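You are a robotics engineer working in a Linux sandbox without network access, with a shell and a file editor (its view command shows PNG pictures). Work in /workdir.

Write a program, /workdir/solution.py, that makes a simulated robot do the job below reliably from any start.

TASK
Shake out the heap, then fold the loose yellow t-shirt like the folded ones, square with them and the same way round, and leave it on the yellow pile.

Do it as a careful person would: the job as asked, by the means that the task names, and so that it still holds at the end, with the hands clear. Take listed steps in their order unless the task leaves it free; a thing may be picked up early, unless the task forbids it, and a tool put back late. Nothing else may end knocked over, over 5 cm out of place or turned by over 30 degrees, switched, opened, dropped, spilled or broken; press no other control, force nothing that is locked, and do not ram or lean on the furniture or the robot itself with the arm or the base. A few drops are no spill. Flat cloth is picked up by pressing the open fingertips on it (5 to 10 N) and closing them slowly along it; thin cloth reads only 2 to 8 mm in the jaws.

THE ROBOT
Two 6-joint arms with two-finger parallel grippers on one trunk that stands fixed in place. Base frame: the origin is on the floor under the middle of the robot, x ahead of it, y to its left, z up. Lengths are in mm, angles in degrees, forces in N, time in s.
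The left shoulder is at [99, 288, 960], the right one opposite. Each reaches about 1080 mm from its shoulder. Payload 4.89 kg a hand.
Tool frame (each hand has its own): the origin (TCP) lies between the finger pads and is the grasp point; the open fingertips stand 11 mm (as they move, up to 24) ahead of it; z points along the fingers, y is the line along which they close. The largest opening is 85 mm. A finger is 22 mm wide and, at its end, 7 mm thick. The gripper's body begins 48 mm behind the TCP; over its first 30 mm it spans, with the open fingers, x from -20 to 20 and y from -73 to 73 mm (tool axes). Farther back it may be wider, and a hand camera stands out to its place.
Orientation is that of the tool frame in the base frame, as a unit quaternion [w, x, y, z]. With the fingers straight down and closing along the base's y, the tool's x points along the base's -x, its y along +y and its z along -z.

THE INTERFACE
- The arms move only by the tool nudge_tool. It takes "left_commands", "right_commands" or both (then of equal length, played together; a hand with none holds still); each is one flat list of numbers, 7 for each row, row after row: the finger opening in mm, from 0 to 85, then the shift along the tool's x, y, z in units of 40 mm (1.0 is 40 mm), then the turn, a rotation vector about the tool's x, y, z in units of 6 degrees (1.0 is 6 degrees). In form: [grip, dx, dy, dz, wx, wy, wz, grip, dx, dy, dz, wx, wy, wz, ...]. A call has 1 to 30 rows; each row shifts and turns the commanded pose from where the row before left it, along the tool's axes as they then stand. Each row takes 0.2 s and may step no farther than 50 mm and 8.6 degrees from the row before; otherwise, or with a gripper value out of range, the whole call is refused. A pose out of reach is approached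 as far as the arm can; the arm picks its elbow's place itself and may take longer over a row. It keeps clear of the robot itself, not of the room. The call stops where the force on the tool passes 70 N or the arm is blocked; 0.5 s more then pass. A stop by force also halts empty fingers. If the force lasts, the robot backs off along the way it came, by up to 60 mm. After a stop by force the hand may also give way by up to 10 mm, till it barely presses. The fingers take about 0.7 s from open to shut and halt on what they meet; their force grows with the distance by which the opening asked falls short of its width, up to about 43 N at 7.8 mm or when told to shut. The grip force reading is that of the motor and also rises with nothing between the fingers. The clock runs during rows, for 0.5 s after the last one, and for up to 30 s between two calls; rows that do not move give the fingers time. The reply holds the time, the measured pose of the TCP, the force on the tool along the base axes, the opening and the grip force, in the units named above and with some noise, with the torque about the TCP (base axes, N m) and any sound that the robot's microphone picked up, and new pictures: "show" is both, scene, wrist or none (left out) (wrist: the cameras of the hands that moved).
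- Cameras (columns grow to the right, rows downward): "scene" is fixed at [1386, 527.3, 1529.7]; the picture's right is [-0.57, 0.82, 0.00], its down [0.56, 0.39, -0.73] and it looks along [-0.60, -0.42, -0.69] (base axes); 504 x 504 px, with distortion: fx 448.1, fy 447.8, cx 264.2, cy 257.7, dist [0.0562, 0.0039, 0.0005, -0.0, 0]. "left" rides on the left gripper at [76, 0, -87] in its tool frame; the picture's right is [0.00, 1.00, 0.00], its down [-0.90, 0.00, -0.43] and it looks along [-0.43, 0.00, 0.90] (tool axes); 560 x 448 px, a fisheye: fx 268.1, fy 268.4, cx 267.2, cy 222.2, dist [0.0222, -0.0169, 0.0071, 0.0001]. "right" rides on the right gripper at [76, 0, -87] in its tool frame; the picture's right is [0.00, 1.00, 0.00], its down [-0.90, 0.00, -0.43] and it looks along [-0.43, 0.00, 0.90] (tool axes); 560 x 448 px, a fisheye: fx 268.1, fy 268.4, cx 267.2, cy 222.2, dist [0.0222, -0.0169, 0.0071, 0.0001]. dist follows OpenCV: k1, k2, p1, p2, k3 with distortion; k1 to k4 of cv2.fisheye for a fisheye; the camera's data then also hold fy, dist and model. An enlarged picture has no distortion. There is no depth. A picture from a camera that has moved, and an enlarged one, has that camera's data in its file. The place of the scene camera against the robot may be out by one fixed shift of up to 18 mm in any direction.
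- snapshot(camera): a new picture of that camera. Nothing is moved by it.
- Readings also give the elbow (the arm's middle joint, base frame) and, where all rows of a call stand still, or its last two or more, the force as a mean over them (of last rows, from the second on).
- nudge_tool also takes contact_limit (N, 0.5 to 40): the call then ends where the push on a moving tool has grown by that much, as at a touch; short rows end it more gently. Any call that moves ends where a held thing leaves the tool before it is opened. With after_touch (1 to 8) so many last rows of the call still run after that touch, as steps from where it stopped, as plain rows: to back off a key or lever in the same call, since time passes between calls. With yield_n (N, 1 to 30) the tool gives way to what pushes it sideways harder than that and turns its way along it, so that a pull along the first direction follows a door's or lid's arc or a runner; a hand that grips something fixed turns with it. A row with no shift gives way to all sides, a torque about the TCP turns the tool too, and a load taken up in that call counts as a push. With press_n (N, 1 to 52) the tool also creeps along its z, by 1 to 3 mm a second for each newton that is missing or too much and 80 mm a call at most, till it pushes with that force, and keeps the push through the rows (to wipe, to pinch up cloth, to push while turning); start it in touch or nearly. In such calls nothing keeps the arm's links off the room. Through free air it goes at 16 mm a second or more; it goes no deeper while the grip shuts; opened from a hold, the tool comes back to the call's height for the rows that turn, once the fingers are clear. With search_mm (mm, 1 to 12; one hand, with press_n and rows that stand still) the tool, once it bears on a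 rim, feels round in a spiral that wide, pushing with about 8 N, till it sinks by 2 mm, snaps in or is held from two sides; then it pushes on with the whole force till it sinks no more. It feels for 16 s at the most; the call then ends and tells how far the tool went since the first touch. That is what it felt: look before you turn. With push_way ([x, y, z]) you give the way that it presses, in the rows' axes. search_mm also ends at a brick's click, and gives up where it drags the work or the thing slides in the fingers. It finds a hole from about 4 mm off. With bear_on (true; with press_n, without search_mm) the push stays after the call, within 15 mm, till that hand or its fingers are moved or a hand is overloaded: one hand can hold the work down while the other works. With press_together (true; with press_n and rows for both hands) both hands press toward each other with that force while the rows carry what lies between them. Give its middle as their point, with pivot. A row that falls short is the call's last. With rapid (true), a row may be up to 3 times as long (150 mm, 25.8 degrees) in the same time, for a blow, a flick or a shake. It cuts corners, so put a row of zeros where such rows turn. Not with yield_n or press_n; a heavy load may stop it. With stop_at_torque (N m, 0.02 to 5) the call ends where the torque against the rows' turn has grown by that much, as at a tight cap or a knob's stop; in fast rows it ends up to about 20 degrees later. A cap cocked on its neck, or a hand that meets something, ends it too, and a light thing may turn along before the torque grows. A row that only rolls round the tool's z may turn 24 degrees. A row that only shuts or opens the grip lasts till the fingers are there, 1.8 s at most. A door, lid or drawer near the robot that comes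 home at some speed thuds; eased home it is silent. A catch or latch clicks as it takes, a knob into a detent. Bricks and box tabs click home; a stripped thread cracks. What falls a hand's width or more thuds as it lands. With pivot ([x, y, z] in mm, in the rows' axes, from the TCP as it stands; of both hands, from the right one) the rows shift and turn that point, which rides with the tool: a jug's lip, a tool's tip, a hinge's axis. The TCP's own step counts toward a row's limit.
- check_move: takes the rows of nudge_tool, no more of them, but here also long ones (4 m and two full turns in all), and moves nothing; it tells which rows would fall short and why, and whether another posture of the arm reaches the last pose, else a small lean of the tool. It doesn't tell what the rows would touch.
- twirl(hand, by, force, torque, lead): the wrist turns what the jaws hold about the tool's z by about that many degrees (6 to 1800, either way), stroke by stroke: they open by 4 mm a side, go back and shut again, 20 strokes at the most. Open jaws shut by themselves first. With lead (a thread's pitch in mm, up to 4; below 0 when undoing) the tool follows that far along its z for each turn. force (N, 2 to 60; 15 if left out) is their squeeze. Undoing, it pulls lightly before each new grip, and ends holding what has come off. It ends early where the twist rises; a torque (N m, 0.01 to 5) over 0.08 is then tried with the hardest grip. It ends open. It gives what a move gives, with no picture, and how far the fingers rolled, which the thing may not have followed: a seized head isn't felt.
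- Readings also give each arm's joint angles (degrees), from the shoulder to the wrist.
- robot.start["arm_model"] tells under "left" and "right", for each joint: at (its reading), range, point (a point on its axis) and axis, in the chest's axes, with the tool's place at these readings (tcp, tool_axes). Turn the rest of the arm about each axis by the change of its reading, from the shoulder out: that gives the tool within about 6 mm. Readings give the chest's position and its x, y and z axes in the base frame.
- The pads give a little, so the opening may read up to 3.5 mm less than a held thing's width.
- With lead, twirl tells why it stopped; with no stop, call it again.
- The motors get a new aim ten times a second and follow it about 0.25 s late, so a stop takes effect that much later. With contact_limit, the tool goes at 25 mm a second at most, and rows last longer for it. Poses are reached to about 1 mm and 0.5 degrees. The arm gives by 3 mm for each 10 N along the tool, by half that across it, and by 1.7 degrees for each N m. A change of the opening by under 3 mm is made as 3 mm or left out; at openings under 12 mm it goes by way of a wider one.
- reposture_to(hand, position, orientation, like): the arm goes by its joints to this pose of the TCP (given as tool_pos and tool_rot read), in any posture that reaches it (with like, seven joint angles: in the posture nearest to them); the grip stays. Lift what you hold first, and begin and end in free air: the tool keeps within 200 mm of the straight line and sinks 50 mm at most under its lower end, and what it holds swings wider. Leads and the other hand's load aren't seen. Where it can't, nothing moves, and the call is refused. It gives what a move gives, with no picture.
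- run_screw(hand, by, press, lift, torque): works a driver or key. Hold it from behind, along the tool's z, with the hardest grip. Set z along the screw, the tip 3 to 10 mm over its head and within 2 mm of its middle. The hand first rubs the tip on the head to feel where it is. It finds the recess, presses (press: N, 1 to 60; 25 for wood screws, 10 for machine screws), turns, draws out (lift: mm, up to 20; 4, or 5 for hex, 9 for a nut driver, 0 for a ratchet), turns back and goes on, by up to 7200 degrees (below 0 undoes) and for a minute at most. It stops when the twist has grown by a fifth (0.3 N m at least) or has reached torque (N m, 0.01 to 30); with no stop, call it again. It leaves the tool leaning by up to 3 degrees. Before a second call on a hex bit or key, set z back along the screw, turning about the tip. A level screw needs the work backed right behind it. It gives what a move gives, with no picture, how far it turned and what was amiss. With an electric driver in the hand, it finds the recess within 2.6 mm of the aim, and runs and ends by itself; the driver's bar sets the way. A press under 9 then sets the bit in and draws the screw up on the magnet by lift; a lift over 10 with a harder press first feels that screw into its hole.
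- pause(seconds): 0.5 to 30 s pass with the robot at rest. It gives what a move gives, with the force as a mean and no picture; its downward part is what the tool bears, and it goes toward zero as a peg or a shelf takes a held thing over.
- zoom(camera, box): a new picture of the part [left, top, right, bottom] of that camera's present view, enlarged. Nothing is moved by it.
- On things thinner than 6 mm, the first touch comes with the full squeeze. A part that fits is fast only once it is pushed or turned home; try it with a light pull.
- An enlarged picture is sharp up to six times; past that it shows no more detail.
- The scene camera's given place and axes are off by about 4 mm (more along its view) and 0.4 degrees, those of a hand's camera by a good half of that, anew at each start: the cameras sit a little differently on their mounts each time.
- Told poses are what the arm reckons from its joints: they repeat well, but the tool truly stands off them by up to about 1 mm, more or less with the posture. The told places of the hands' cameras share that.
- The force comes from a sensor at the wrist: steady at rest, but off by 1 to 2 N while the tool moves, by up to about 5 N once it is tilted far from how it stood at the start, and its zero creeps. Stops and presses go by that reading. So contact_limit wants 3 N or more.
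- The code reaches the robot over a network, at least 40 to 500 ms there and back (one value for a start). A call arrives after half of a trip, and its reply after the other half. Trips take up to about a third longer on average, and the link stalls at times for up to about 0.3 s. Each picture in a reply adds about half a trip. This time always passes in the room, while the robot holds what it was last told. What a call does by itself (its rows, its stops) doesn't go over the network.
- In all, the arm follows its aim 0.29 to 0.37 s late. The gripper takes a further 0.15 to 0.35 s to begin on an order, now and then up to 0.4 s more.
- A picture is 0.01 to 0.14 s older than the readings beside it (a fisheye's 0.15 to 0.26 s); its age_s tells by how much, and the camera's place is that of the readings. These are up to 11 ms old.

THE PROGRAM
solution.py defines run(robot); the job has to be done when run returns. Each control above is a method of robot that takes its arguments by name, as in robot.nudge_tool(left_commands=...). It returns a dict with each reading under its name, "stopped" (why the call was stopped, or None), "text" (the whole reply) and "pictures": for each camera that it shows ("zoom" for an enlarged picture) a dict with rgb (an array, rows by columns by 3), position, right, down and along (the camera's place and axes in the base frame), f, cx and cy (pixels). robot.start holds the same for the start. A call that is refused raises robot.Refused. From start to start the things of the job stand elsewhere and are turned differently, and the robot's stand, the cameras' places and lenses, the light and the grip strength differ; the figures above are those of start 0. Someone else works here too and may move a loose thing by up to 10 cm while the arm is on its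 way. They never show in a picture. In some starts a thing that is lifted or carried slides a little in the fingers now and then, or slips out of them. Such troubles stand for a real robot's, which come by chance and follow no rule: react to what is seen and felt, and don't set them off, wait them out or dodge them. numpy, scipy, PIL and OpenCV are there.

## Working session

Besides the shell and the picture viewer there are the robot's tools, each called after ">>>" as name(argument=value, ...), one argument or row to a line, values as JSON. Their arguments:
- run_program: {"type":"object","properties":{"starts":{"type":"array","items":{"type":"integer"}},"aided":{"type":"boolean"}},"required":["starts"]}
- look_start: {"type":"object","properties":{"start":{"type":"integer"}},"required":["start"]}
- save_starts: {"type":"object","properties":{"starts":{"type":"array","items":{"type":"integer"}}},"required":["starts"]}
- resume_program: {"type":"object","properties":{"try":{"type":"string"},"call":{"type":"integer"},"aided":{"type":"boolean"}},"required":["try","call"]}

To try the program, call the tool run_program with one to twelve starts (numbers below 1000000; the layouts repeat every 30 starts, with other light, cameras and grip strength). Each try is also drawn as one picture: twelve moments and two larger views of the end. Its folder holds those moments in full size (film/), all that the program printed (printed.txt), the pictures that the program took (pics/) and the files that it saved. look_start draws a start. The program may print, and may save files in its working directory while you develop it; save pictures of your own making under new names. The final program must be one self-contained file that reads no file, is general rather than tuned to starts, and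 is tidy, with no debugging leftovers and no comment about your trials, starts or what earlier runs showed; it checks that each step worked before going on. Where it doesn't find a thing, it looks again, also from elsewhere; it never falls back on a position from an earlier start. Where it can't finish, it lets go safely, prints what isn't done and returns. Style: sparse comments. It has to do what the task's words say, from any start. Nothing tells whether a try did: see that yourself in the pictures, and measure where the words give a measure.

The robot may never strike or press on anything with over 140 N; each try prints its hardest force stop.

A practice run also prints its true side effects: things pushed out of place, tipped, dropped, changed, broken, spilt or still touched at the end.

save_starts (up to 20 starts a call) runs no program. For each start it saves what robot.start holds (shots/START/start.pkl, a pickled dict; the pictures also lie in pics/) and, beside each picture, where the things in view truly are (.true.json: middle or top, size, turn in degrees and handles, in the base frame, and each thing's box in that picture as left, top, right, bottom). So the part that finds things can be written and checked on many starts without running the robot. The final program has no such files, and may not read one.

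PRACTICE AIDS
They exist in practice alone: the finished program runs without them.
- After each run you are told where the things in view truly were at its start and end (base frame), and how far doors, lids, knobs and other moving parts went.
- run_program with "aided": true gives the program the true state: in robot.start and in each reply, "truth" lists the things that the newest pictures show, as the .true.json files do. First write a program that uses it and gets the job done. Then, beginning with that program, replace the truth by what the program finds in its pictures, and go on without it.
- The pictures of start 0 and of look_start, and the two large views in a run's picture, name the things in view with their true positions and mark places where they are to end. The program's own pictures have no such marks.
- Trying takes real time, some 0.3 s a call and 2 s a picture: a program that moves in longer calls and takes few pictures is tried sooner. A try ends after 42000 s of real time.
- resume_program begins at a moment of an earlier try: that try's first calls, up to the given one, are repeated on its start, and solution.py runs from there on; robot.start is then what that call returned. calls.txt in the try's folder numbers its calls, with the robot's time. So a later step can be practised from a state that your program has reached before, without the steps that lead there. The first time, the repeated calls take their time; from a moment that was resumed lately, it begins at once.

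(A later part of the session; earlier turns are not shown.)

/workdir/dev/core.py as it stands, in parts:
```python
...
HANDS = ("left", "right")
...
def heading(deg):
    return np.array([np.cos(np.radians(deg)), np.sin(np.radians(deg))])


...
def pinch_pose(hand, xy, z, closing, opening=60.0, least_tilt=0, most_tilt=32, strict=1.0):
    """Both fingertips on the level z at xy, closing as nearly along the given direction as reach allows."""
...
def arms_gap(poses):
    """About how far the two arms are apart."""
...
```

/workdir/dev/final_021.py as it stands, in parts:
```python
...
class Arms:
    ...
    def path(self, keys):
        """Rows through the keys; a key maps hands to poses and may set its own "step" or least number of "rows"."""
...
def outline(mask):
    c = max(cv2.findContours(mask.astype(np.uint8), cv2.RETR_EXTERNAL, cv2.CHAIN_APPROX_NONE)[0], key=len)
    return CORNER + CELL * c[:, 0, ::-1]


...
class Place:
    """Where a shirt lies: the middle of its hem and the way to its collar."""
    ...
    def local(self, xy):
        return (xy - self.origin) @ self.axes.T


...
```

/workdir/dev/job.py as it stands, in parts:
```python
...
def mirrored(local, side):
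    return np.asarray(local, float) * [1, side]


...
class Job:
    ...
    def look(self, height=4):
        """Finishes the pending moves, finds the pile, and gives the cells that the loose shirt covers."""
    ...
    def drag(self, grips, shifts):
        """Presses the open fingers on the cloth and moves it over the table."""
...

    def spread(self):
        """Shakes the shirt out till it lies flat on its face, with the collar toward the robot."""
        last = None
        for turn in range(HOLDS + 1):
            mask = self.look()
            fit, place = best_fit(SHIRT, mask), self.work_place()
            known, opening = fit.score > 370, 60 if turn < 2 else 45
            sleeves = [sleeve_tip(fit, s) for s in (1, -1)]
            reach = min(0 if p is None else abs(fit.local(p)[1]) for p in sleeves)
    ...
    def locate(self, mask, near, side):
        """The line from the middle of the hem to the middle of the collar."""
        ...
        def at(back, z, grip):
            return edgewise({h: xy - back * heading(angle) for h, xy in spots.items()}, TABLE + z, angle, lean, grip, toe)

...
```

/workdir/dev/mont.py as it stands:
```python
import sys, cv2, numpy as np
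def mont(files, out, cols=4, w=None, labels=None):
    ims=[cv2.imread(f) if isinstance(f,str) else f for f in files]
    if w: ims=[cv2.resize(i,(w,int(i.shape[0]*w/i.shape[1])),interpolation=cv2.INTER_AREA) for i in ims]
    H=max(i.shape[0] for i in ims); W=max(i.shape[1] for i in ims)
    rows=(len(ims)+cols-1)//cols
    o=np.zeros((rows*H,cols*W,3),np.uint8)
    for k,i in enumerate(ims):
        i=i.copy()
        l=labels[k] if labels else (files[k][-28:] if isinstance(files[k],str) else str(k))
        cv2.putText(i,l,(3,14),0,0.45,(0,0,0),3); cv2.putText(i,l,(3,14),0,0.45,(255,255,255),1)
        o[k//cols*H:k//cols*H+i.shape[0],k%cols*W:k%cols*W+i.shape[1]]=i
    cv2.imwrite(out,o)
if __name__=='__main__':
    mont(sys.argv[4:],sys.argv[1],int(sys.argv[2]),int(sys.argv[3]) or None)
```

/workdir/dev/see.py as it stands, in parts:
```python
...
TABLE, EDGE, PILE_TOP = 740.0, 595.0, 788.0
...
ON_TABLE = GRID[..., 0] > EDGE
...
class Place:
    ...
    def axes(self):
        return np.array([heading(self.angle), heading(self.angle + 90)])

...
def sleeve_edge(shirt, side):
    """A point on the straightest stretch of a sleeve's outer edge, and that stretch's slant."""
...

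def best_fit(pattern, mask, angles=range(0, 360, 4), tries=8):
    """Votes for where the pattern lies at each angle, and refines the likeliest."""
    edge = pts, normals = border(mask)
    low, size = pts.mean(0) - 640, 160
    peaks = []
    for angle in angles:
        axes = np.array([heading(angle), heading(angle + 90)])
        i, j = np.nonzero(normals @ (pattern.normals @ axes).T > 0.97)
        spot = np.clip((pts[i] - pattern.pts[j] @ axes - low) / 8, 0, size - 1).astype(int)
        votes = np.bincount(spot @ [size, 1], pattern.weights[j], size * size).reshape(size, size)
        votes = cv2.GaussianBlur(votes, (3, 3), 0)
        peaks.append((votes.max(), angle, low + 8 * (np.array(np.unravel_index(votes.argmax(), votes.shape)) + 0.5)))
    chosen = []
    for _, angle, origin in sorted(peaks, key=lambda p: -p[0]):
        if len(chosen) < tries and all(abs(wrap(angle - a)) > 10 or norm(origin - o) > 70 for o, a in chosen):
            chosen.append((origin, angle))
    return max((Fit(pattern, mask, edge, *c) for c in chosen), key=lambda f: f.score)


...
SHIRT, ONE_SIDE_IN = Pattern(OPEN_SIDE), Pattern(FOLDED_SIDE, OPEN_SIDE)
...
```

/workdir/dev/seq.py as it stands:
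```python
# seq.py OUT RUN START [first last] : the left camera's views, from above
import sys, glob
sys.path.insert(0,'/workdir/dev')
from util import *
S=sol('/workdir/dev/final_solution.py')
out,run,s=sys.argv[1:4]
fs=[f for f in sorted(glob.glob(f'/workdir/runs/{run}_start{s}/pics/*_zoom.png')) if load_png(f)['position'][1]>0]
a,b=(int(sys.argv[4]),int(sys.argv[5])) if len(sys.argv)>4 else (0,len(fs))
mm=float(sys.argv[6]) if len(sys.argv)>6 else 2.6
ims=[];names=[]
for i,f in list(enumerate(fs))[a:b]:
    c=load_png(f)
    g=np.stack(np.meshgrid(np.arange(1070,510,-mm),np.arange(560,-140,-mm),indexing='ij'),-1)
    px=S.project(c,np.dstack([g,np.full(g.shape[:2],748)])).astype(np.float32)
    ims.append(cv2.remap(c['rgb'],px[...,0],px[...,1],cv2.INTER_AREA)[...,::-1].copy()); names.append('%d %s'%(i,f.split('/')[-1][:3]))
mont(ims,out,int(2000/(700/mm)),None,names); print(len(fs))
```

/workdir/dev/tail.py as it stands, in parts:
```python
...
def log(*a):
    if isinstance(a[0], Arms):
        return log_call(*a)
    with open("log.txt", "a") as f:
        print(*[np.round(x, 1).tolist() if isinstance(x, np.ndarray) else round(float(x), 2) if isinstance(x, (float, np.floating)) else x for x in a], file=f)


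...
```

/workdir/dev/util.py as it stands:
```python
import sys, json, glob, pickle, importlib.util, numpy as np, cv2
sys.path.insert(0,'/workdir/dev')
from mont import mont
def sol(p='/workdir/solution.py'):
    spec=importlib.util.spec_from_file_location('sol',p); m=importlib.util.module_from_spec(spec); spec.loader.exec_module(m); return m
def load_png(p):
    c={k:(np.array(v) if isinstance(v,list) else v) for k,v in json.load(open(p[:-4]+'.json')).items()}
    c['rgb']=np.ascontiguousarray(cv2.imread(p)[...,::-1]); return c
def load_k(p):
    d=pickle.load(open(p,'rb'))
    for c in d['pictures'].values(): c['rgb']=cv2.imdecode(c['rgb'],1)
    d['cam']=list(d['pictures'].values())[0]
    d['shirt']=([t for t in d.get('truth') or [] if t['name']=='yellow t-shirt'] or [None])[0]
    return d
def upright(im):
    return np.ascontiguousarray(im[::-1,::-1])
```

View /workdir/view/sl0.png

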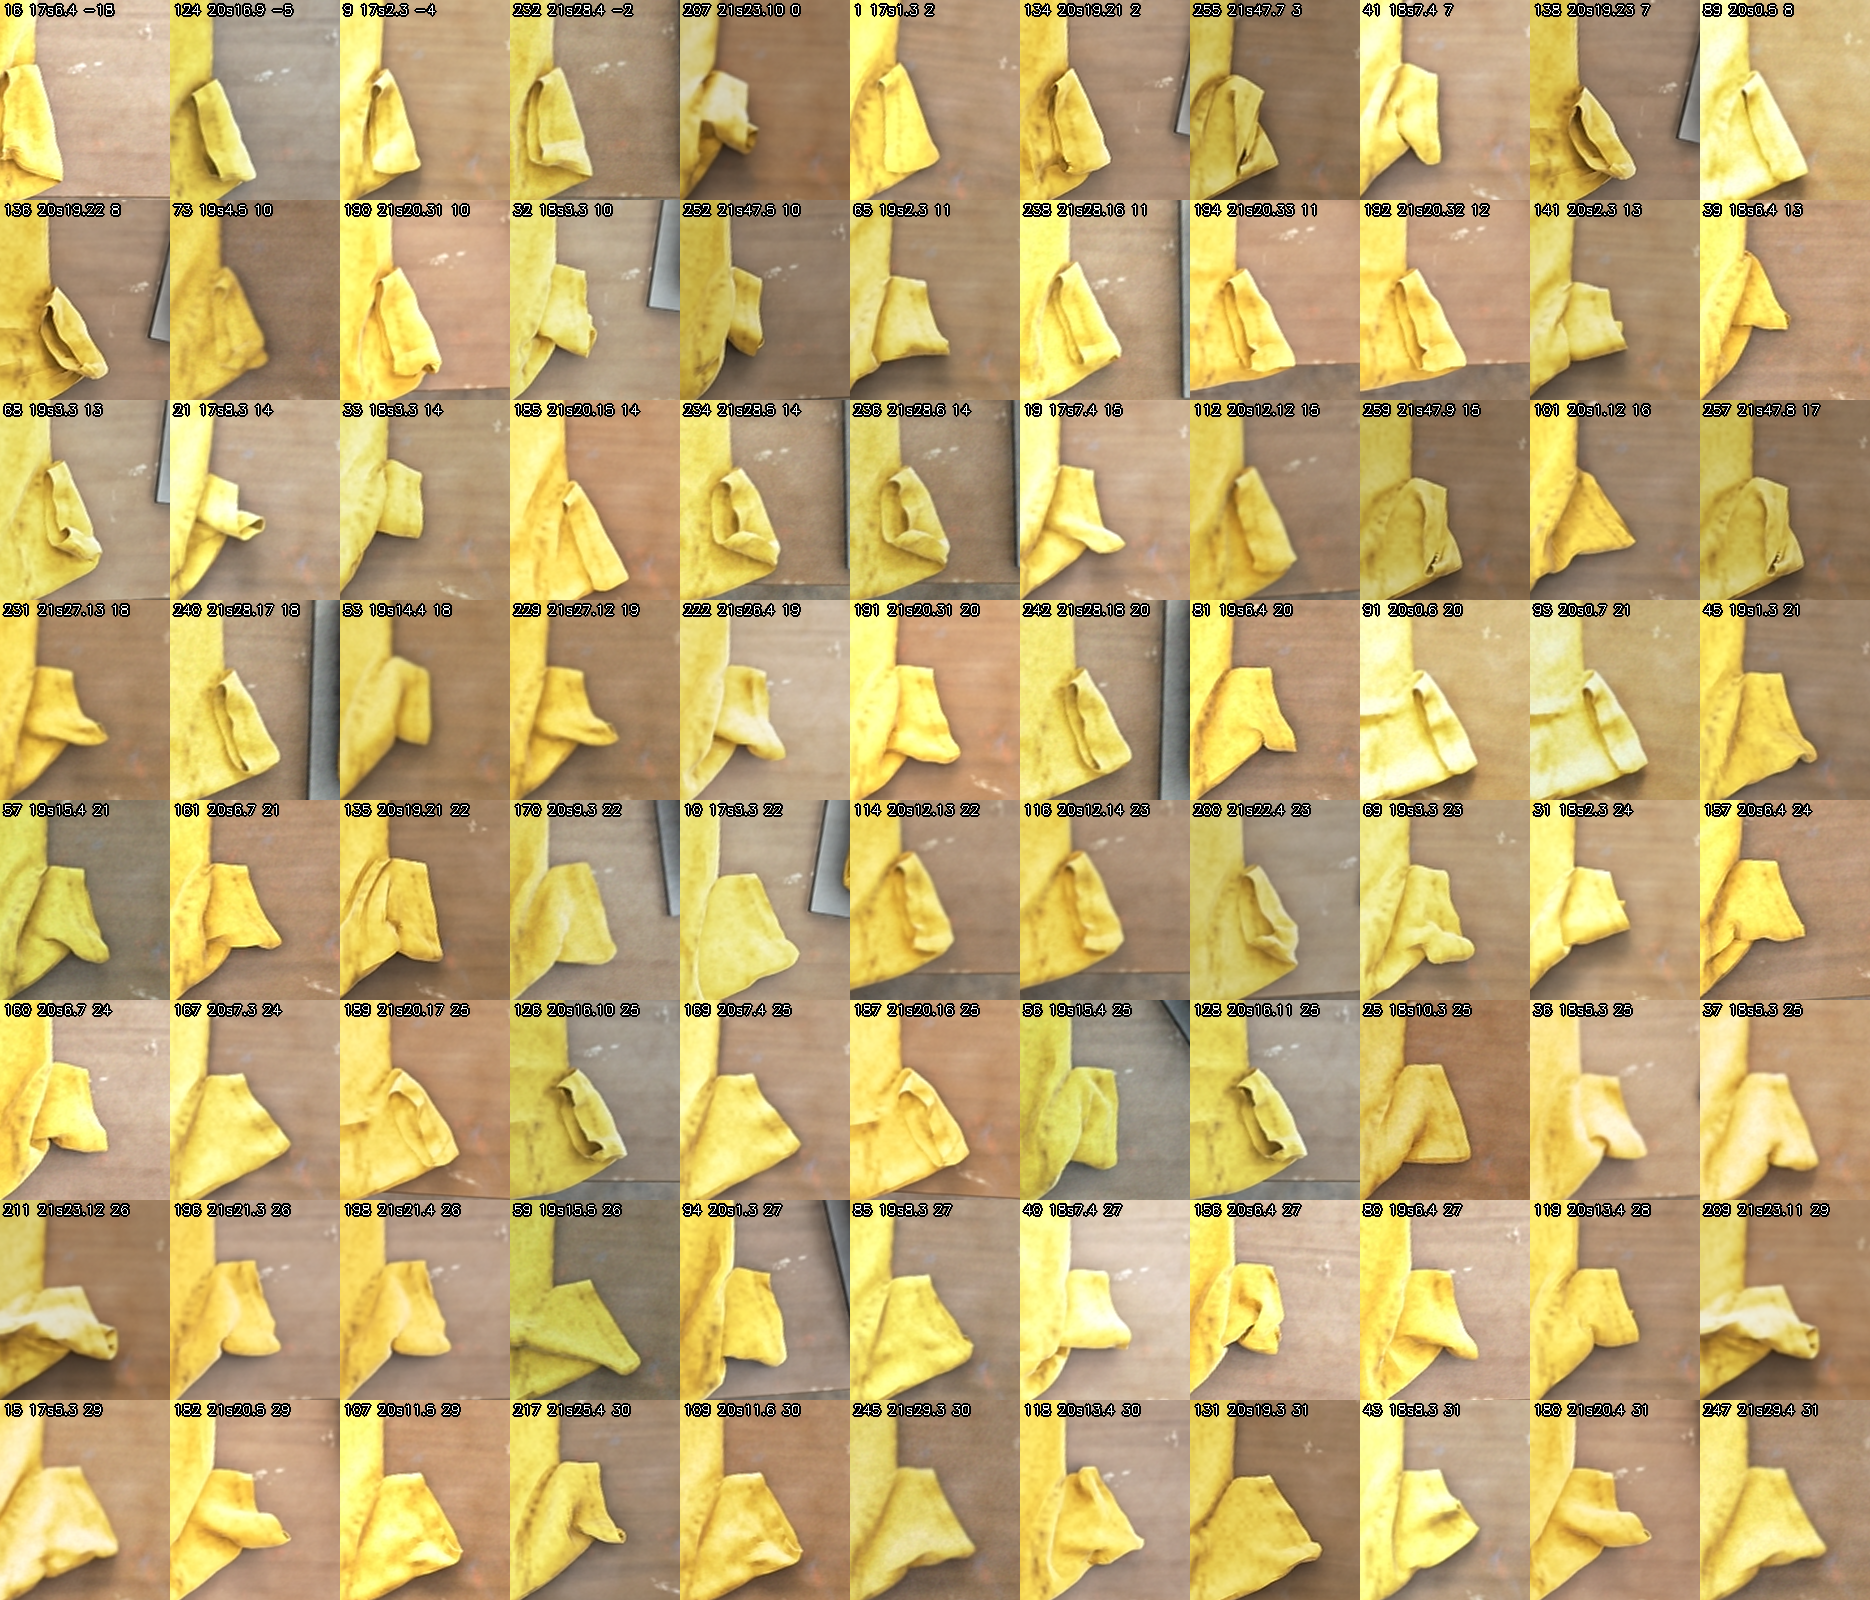

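View /workdir/view/sl1.png

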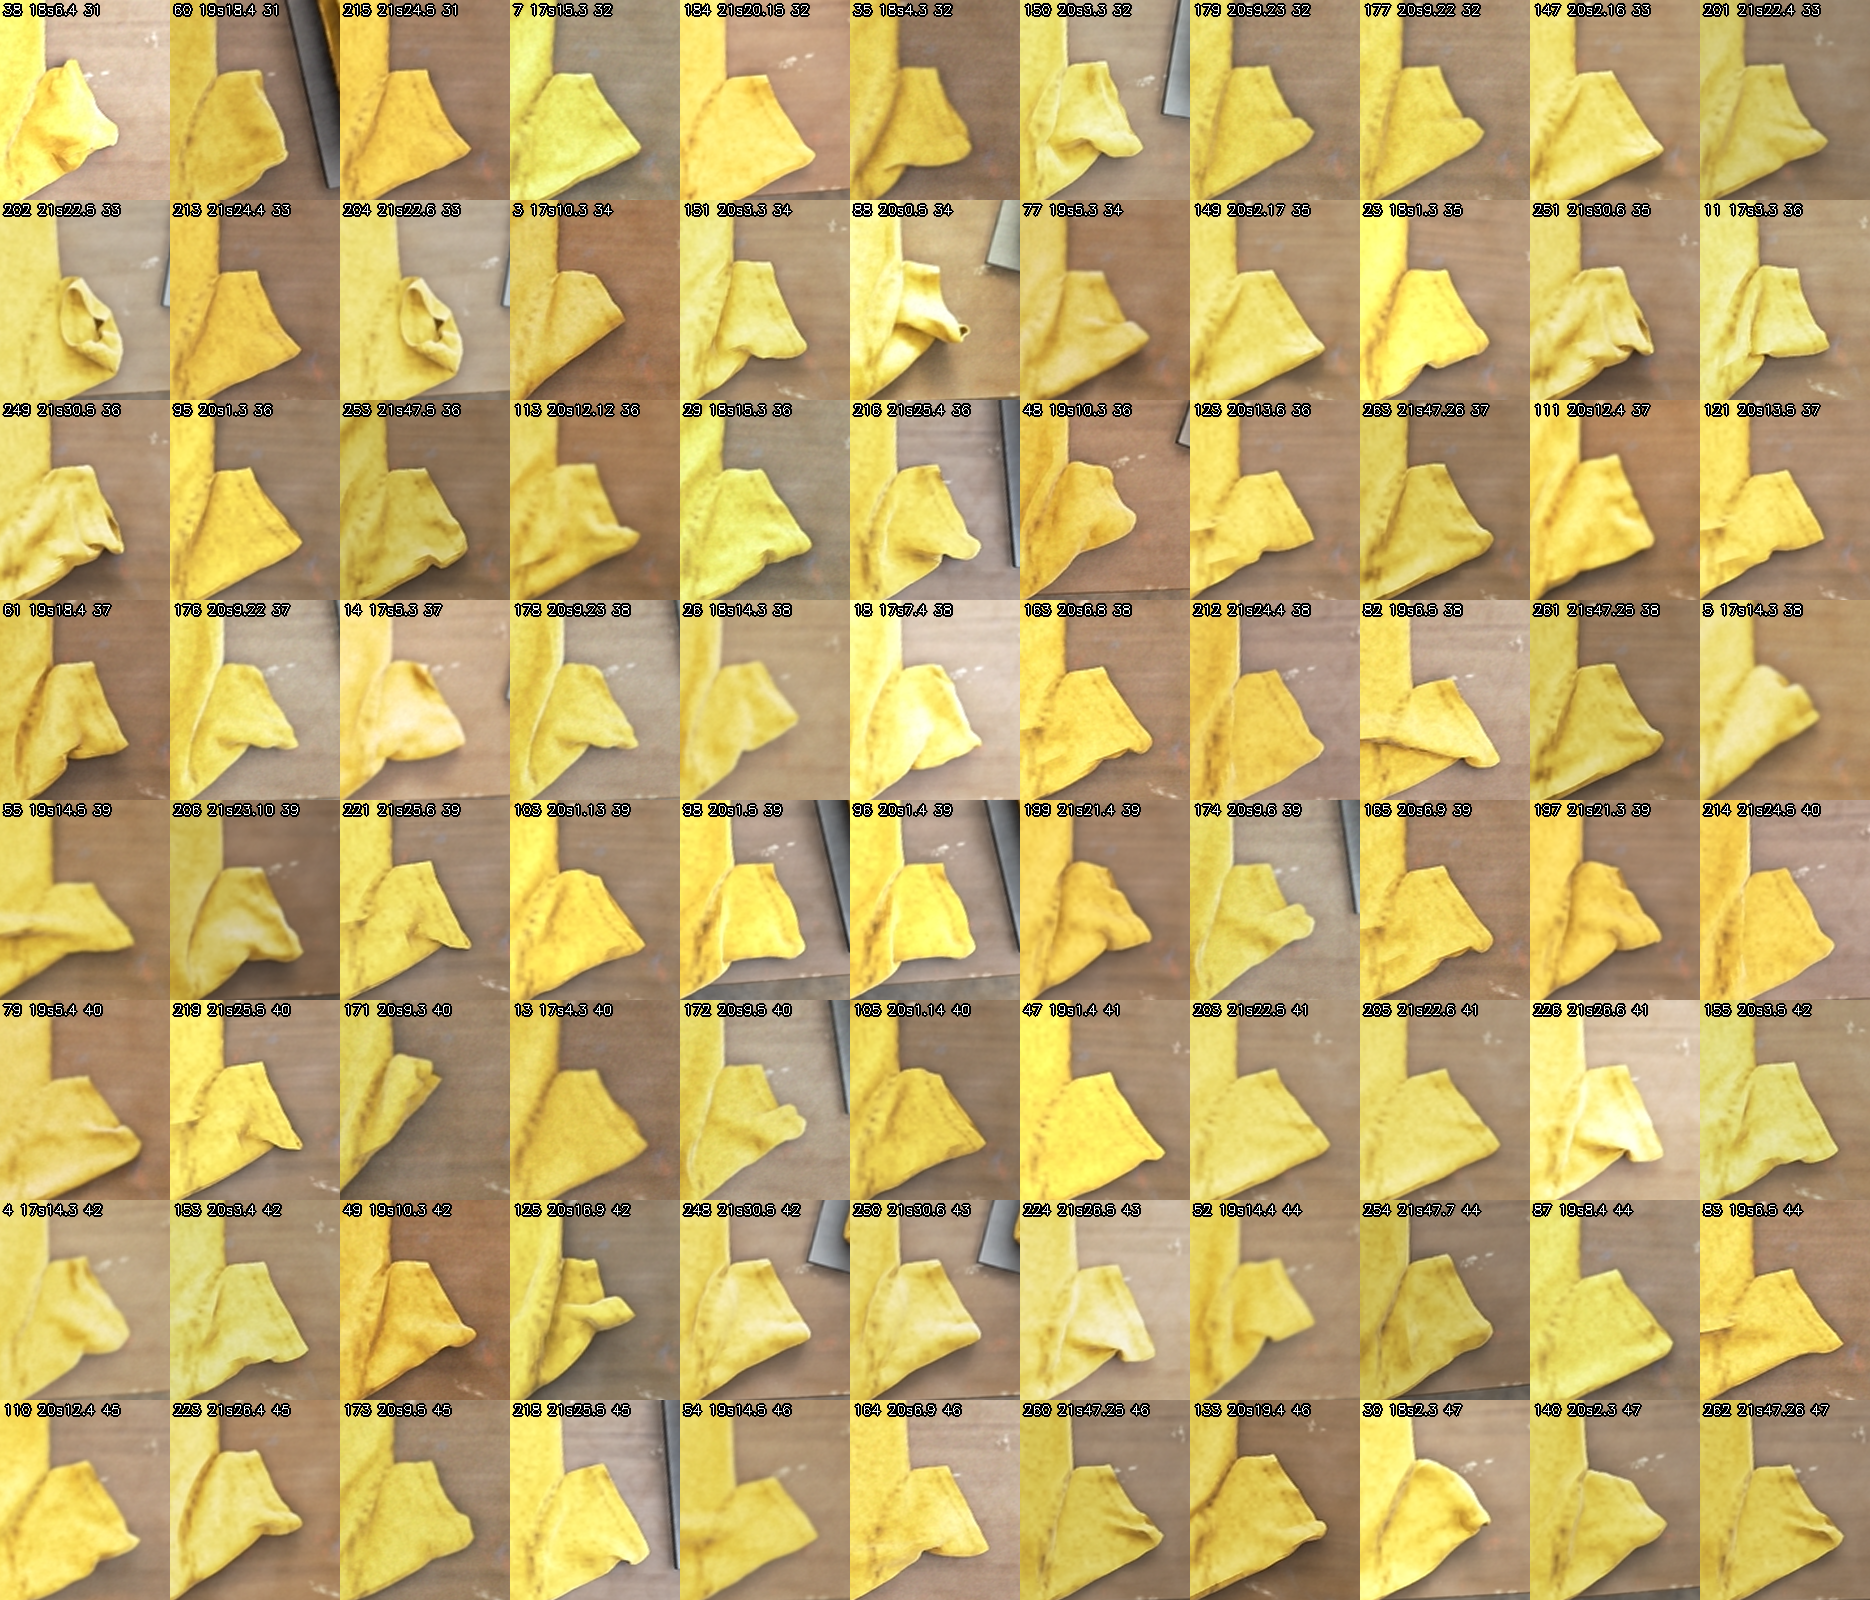

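```bash
cd /workdir; cat > dev/c3.py <<'EOF'
import sys, pickle
sys.path.insert(0,'/workdir/dev')
from util import *
S=sol('/workdir/dev/final_021.py')
items=pickle.load(open('/tmp/sleeves.pkl','rb'))
cuffs={16,124,9,232,1,134,255,138,89,136,73,190,238,194,192,68,185,234,236,112,259,257,240,242,91,93,114,116,200,189,126,187,128,202,204}
def feat(sh,side):
    pts=sh.local(S.outline(sh.mask&S.ON_TABLE))*[1,side]
    pts=pts[pts[:,1]>0]
    body=np.median(pts[(pts[:,0]>185)&(pts[:,0]<225),1])
    arm=pts[(pts[:,0]>215)&(pts[:,1]>body+9)]
    if not len(arm): return 0,0,0
    v0=arm[:,0].min()
    step=arm[arm[:,0]<v0+16,1].max()-body
    return step,v0,np.ptp(arm[arm[:,1]>body+20,0]) if np.any(arm[:,1]>body+20) else 0
R=[]
for k,it in enumerate(items):
    d=it['d']; sh=S.Place(d['origin'],d['angle']); sh.mask=np.unpackbits(d['mask'])[:420*660].reshape(420,660)>0
    R.append((*feat(sh,it['side']),k,k in cuffs,it['out'],it['sl'],*it['p']))
R.sort()
for r in R[:70]: print('step %.0f v0 %.0f len %.0f  #%d %s out %.0f slant %d p %.0f %.0f'%r)
print([ (round(r[0]),r[3]) for r in R[70:] if r[4]])
EOF
python dev/c3.py
```

```text
step 14 v0 272 len 78  #232 True out -3 slant 12 p 313 178
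step 14 v0 290 len 40  #16 True out -18 slant 8 p 313 160
step 15 v0 263 len 86  #238 True out 11 slant 20 p 318 197
step 15 v0 277 len 68  #9 True out -5 slant 12 p 314 176
step 16 v0 278 len 63  #1 True out 2 slant 16 p 314 184
step 16 v0 276 len 74  #134 True out 3 slant 16 p 314 184
step 16 v0 287 len 72  #124 True out -6 slant 12 p 314 174
step 17 v0 267 len 88  #73 True out 10 slant 20 p 315 193
step 19 v0 257 len 54  #39 False out 13 slant 24 p 296 186
step 19 v0 269 len 72  #194 True out 12 slant 24 p 315 195
step 19 v0 266 len 102  #112 True out 15 slant 20 p 314 199
step 20 v0 271 len 94  #190 True out 10 slant 20 p 315 194
step 21 v0 268 len 98  #240 True out 18 slant 24 p 317 204
step 21 v0 267 len 98  #242 True out 20 slant 24 p 315 205
step 21 v0 270 len 72  #192 True out 13 slant 24 p 316 197
step 21 v0 272 len 104  #89 True out 9 slant 20 p 315 192
step 21 v0 287 len 86  #136 True out 9 slant 20 p 317 193
step 22 v0 259 len 114  #68 True out 13 slant 20 p 314 197
step 22 v0 280 len 102  #185 True out 14 slant 20 p 315 199
step 23 v0 267 len 102  #234 True out 15 slant 20 p 314 198
step 24 v0 273 len 66  #101 False out 17 slant 24 p 318 203
step 24 v0 266 len 104  #236 True out 15 slant 20 p 314 199
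step 24 v0 279 len 55  #21 False out 14 slant 24 p 317 199
step 24 v0 267 len 102  #126 True out 25 slant 24 p 316 212
step 24 v0 267 len 102  #128 True out 26 slant 24 p 316 212
step 24 v0 289 len 88  #138 True out 8 slant 20 p 316 191
step 25 v0 250 len 108  #114 True out 23 slant 24 p 309 205
step 25 v0 249 len 108  #116 True out 23 slant 24 p 308 205
step 25 v0 269 len 103  #93 True out 21 slant 24 p 319 208
step 27 v0 270 len 102  #91 True out 21 slant 24 p 315 206
step 27 v0 264 len 118  #200 True out 23 slant 28 p 307 204
step 28 v0 268 len 102  #189 True out 25 slant 28 p 316 211
step 29 v0 268 len 102  #187 True out 25 slant 28 p 315 211
step 29 v0 274 len 69  #207 False out 0 slant 8 p 312 181
step 30 v0 278 len 91  #255 True out 3 slant 8 p 313 184
step 30 v0 263 len 110  #70 False out 49 slant 40 p 298 229
step 31 v0 265 len 88  #32 False out 10 slant 12 p 310 191
step 33 v0 266 len 82  #252 False out 11 slant 0 p 311 192
step 33 v0 267 len 84  #229 False out 19 slant 28 p 312 202
step 33 v0 267 len 86  #231 False out 18 slant 28 p 312 201
step 34 v0 265 len 86  #19 False out 15 slant 24 p 316 200
step 34 v0 265 len 76  #5 False out 39 slant 36 p 292 213
step 35 v0 266 len 94  #41 False out 7 slant 0 p 312 188
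step 35 v0 278 len 96  #259 True out 16 slant 12 p 314 199
step 35 v0 260 len 70  #33 False out 14 slant 0 p 305 192
step 35 v0 277 len 98  #257 True out 17 slant 12 p 313 201
step 35 v0 266 len 95  #191 False out 20 slant 16 p 314 204
step 35 v0 275 len 120  #204 True out 34 slant 28 p 318 223
step 35 v0 275 len 120  #202 True out 34 slant 28 p 318 222
step 36 v0 277 len 76  #65 False out 11 slant 20 p 315 195
step 36 v0 258 len 81  #157 False out 24 slant 24 p 304 204
step 37 v0 282 len 68  #141 False out 13 slant 24 p 311 195
step 37 v0 267 len 97  #94 False out 27 slant 16 p 312 212
step 37 v0 257 len 79  #53 False out 19 slant 0 p 310 200
step 37 v0 261 len 86  #160 False out 25 slant 16 p 313 209
step 37 v0 266 len 104  #118 False out 31 slant 32 p 317 218
step 38 v0 257 len 96  #125 False out 43 slant 36 p 291 217
step 38 v0 273 len 108  #169 False out 25 slant 32 p 317 212
step 38 v0 268 len 70  #31 False out 24 slant 28 p 295 198
step 39 v0 264 len 97  #57 False out 22 slant 16 p 313 205
step 39 v0 272 len 108  #167 False out 25 slant 32 p 319 213
step 39 v0 259 len 98  #197 False out 40 slant 32 p 312 226
step 39 v0 262 len 84  #161 False out 22 slant 24 p 314 207
step 39 v0 259 len 98  #199 False out 40 slant 32 p 312 226
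step 39 v0 264 len 94  #222 False out 19 slant 12 p 314 204
step 39 v0 268 len 88  #182 False out 30 slant 32 p 313 215
step 39 v0 271 len 105  #45 False out 21 slant 24 p 317 207
step 40 v0 266 len 86  #81 False out 20 slant 20 p 315 205
step 40 v0 264 len 95  #69 False out 24 slant 20 p 314 209
step 40 v0 257 len 100  #135 False out 22 slant 12 p 313 207
[]
```

```bash
cd /workdir; cmp dev/job.py dev/job_021.py; cp dev/see.py dev/see_021.py; cp dev/core.py dev/core_021.py
python - <<'EOF'
s=open('/workdir/dev/see.py').read()
s=s.replace('''def best_fit(''','''def underarm(shirt, side):
    """How far a sleeve's lower corner stands out from the body; little if its end lies turned back."""
    pts = shirt.local(outline(shirt.mask & ON_TABLE)) * [1, side]
    body = np.median(pts[(pts[:, 0] > 185) & (pts[:, 0] < 225) & (pts[:, 1] > 0), 1])
    arm = pts[(pts[:, 0] > 215) & (pts[:, 1] > body + 9)]
    return arm[arm[:, 0] < arm[:, 0].min() + 16, 1].max() - body if len(arm) else 0.0


def best_fit(''')
open('/workdir/dev/see.py','w').write(s)
s=open('/workdir/dev/job.py').read()
s=s.replace('''    def spread(self):''','''    def stroke_cuff(self, shirt, side):
        """Holds the shirt down and strokes outward over a sleeve whose end lies turned back."""
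        point, slant = sleeve_edge(shirt, side)
        slant = np.clip(slant, 12, 24)
        out = heading(slant + 90)
        holder, stroker = HANDS[::side]
        grips = {holder: pinch_pose(holder, shirt.at(mirrored((345, -110), side)), TABLE, shirt.axes[0], 36),
                 stroker: pinch_pose(stroker, shirt.at(mirrored(point - 56 * out, side)), TABLE, heading(shirt.angle + side * slant), 44)}
        log("stroke", point, slant, *grips.values(), arms_gap(grips))
        self.drag(grips, {holder: 0, stroker: mirrored(118 * out, side) @ shirt.axes})

    def spread(self):''')
open('/workdir/dev/job.py','w').write(s)
EOF
grep -n "def spread" -A52 dev/job.py
cat > dev/x1.py <<'EOF'


def run(robot):
    job = Job(robot)

    def spread():
        mask = job.look()
        shirt = job.locate(mask, best_fit(SHIRT, mask), 1)
        steps = {s: underarm(shirt, s) for s in (1, -1)}
        print("steps", steps, sleeve_edge(shirt, 1), sleeve_edge(shirt, -1))
        return shirt, steps
    shirt, steps = spread()
    job.stroke_cuff(shirt, min(steps, key=steps.get))
    spread()
EOF
cat dev/core.py dev/see.py dev/job.py dev/tail.py dev/x1.py > solution.py; python -c "import solution"
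```

```text
324:    def spread(self):
325-        """Shakes the shirt out till it lies flat on its face, with the collar toward the robot."""
326-        last = None
327-        for turn in range(HOLDS + 1):
328-            mask = self.look()
329-            fit, place = best_fit(SHIRT, mask), self.work_place()
330-            known, opening = fit.score > 370, 60 if turn < 2 else 45
331-            sleeves = [sleeve_tip(fit, s) for s in (1, -1)]
332-            reach = min(0 if p is None else abs(fit.local(p)[1]) for p in sleeves)
333-            log("fit", fit.origin, fit.angle, fit.score, fit.filled, fit.outside, "sleeves", np.array([0 if p is None else abs(fit.local(p)[1]) for p in sleeves]), "last", last)
334-            if known and fit.filled > 0.75 and abs(wrap(fit.angle - 176)) < 20:
335-                if find_print(self.top, mask, fit.at(PRINT)) is not None:
336-                    log("step swap")
337-                    last = self.draw_out(mask, [p for p in sleeves[::-1] if p is not None], 45) and "trail"
338-                    continue
339-                body = [w for along in (60, 120, 180) for w in width_at(fit, along).values()]
340-                shoulder = min(width_at(fit, 370).values())
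341-                log("body", np.array(body), "shoulder", shoulder)
342-                if min(body) > 140 and max(body) < 178 and shoulder > 114 and norm(fit.origin - place.origin) < 50:
343-                    if reach > (205 if last == "smooth" else 226):
344-                        return fit
345-                    if reach > 189 and last != "smooth":
346-                        log("step smooth")
347-                        self.smooth_sleeves(fit)
348-                        last = "smooth"
349-                        continue
350-            if turn == HOLDS:
351-                break
352-            hem = known and last not in ("hem", "smooth", "trail") and self.by_hem(fit)
353-            arms = known and last != "sleeves" and self.tip_pair(mask, sleeves)
354-            farthest = last == "trail" and self.by_ends(mask, opening)
355-            corner = last == "ends" and self.by_corner(mask)
356-            if hem:
357-                log("step hem")
358-                last = self.shake_and_lay(hem, 420, 25, place.at((27, 143)), place.angle - 180, False, True) and "hem"
359-            elif arms:
360-                log("step sleeves")
361-                last = self.shake_and_lay(arms, 320, 70, (935, 0)) and "sleeves"
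362-            elif farthest:
363-                log("step ends")
364-                last = self.shake_and_lay(farthest, 300, 130, (910, 0)) and "ends"
365-            elif corner:
366-                log("step corner")
367-                last = self.shake_and_lay(corner, 400, 130, (960, 0)) and "corner"
368-            else:
369-                log("step trail")
370-                points, leftward = sharp_tips(mask), False
371-                if last in ("ends", "sleeves", "corner"):
372-                    points = sorted(points[:4], key=lambda p: p[0])
373-                    leftward = points[0][1] > GRID[mask][:, 1].mean()
374-                last = self.draw_out(mask, points, opening, leftward) and "trail"
375-        raise Setback("the shirt would not lie flat")
376-
```

>>> resume_program(
  try="021_start28",
  call=32,
  aided=true,
)

```text
start 28: the program ran to its end; ended at 104 s after 8 calls; force stops 0; side effects: none; picture: runs/022_start28/film.png
truly, at the start (base frame, mm): yellow pile top [743.0, -127.0, 808.0], turned -89.0 degrees; yellow t-shirt middle [796.0, 349.0, 772.0], its own corners (two of the hem, then the upper outer ends) [[711.0, 334.0, 742.0], [788.0, 353.0, 741.0], [844.0, 251.0, 741.0], [739.0, 423.0, 741.0]], the middle of its top edge [886.0, 322.0, 742.0], 20% lying open; folded yellow t-shirt middle [740.0, -241.0, 777.0], turned -87.0 degrees; folded yellow t-shirt middle [751.0, -236.0, 756.0], turned -90.0 degrees
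truly, at the end (base frame, mm): yellow pile top [743.0, -127.0, 808.0], turned -89.0 degrees; yellow t-shirt middle [765.0, 154.0, 743.0], its own corners (two of the hem, then the upper outer ends) [[979.0, 315.0, 758.0], [974.0, 10.0, 760.0], [654.0, -94.0, 746.0], [662.0, 401.0, 748.0]], the middle of its top edge [577.0, 155.0, 726.0], 97% lying open; folded yellow t-shirt middle [740.0, -241.0, 777.0], turned -87.0 degrees; folded yellow t-shirt middle [751.0, -236.0, 756.0], turned -90.0 degrees; shirt board middle [745.0, -236.0, 743.0], turned -89.0 degrees
steps {1: np.float64(15.357331968894897), -1: np.float64(46.46630432868241)} (array([313.9095375 , 178.97837707]), 16) (array([300.20609536, 236.1508232 ]), 36)
steps {1: np.float64(51.940433471669536), -1: np.float64(46.059532060233494)} (array([312.14555875, 240.8637224 ]), 36) (array([312.59909634, 235.49202165]), 36)
```

```bash
cd /workdir; cat runs/022_start28/log.txt | cut -c1-260; python dev/seq.py view/x.png 022 28 0 9 0.9
```

```text
  call n=2/2  t=91.8 (+91.8, real 1423) l [765, 200, 1170] e1 F[0, 0, 0] g85.2 r [816, -250, 1080] e0 F[0, 0, 0] g84.8 
      T [[984, 318, 760], [971, 11, 761], [632, 11, 763], [661, 402, 747]] [576.0, 162.0, 719.0] 0.94 767.0
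PIC 1 pile t=None ([[984, 318, 760], [971, 11, 761], [632, 11, 763], [661, 402, 747]], [576.0, 162.0, 719.0], 0.94, 767.0)
pile [744.1, -240.6] 2.7 742.93 0.96 36.0
PIC 2 spread t=None ([[984, 318, 760], [971, 11, 761], [632, 11, 763], [661, 402, 747]], [576.0, 162.0, 719.0], 0.94, 767.0)
collar [579.5, 170.2] 0.55
shirt [993.5, 157.5] -179.55 fit [993.4, 159.4] 180.7 723.77 hem -2.44 [[161, 163], [161, 159], [156, 164], [177, 243], [195, 171]]
stroke [313.9, 179.0] 16 [647.6, 264.8, 762.3, -89.5, 0.0, -0.0, 36.0] [665.1, 29.8, 761.3, 106.5, -0.0, 0.0, 44.0] 119.67
  call n=16/16  t=96.4 (+4.6, real 46) l [648, 265, 765] e1 F[0, 0, 4] g36.0 r [665, 30, 766] e3 F[-2, 0, 6] g45.2 
      T [[984, 318, 760], [972, 11, 761], [635, 14, 748], [661, 402, 747]] [575.0, 162.0, 719.0] 0.94 762.0
  call n=12/12 {'press_n': 4} t=99.6 (+3.2, real 174) l [648, 264, 765] e1 F[0, -1, 4] g36.0 r [698, -84, 766] e1 F[0, 1, 2] g43.2 
      T [[978, 314, 759], [974, 10, 760], [666, -100, 747], [663, 401, 748]] [577.0, 152.0, 735.0] 0.97 760.0
  call n=15/15  t=103.3 (+3.7, real 31) l [765, 199, 1169] e2 F[0, 0, 0] g85.2 r [769, -240, 1080] e1 F[0, 0, 0] g84.8 
      T [[979, 315, 758], [974, 10, 760], [654, -94, 746], [662, 401, 748]] [577.0, 155.0, 726.0] 0.97 760.0
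pile [742.4, -242.1] 2.7 753.09 0.96 44.0
PIC 3 spread t=None ([[979, 315, 758], [974, 10, 760], [654, -94, 746], [662, 401, 748]], [577.0, 155.0, 726.0], 0.97, 760.0)
collar [580.4, 154.0] 0.68
shirt [1004.4, 154.4] -179.95 fit [992.4, 155.1] 180.42 897.53 hem 10.44 [[158, 162], [160, 160], [164, 162], [236, 230], [214, 198]]
2
```

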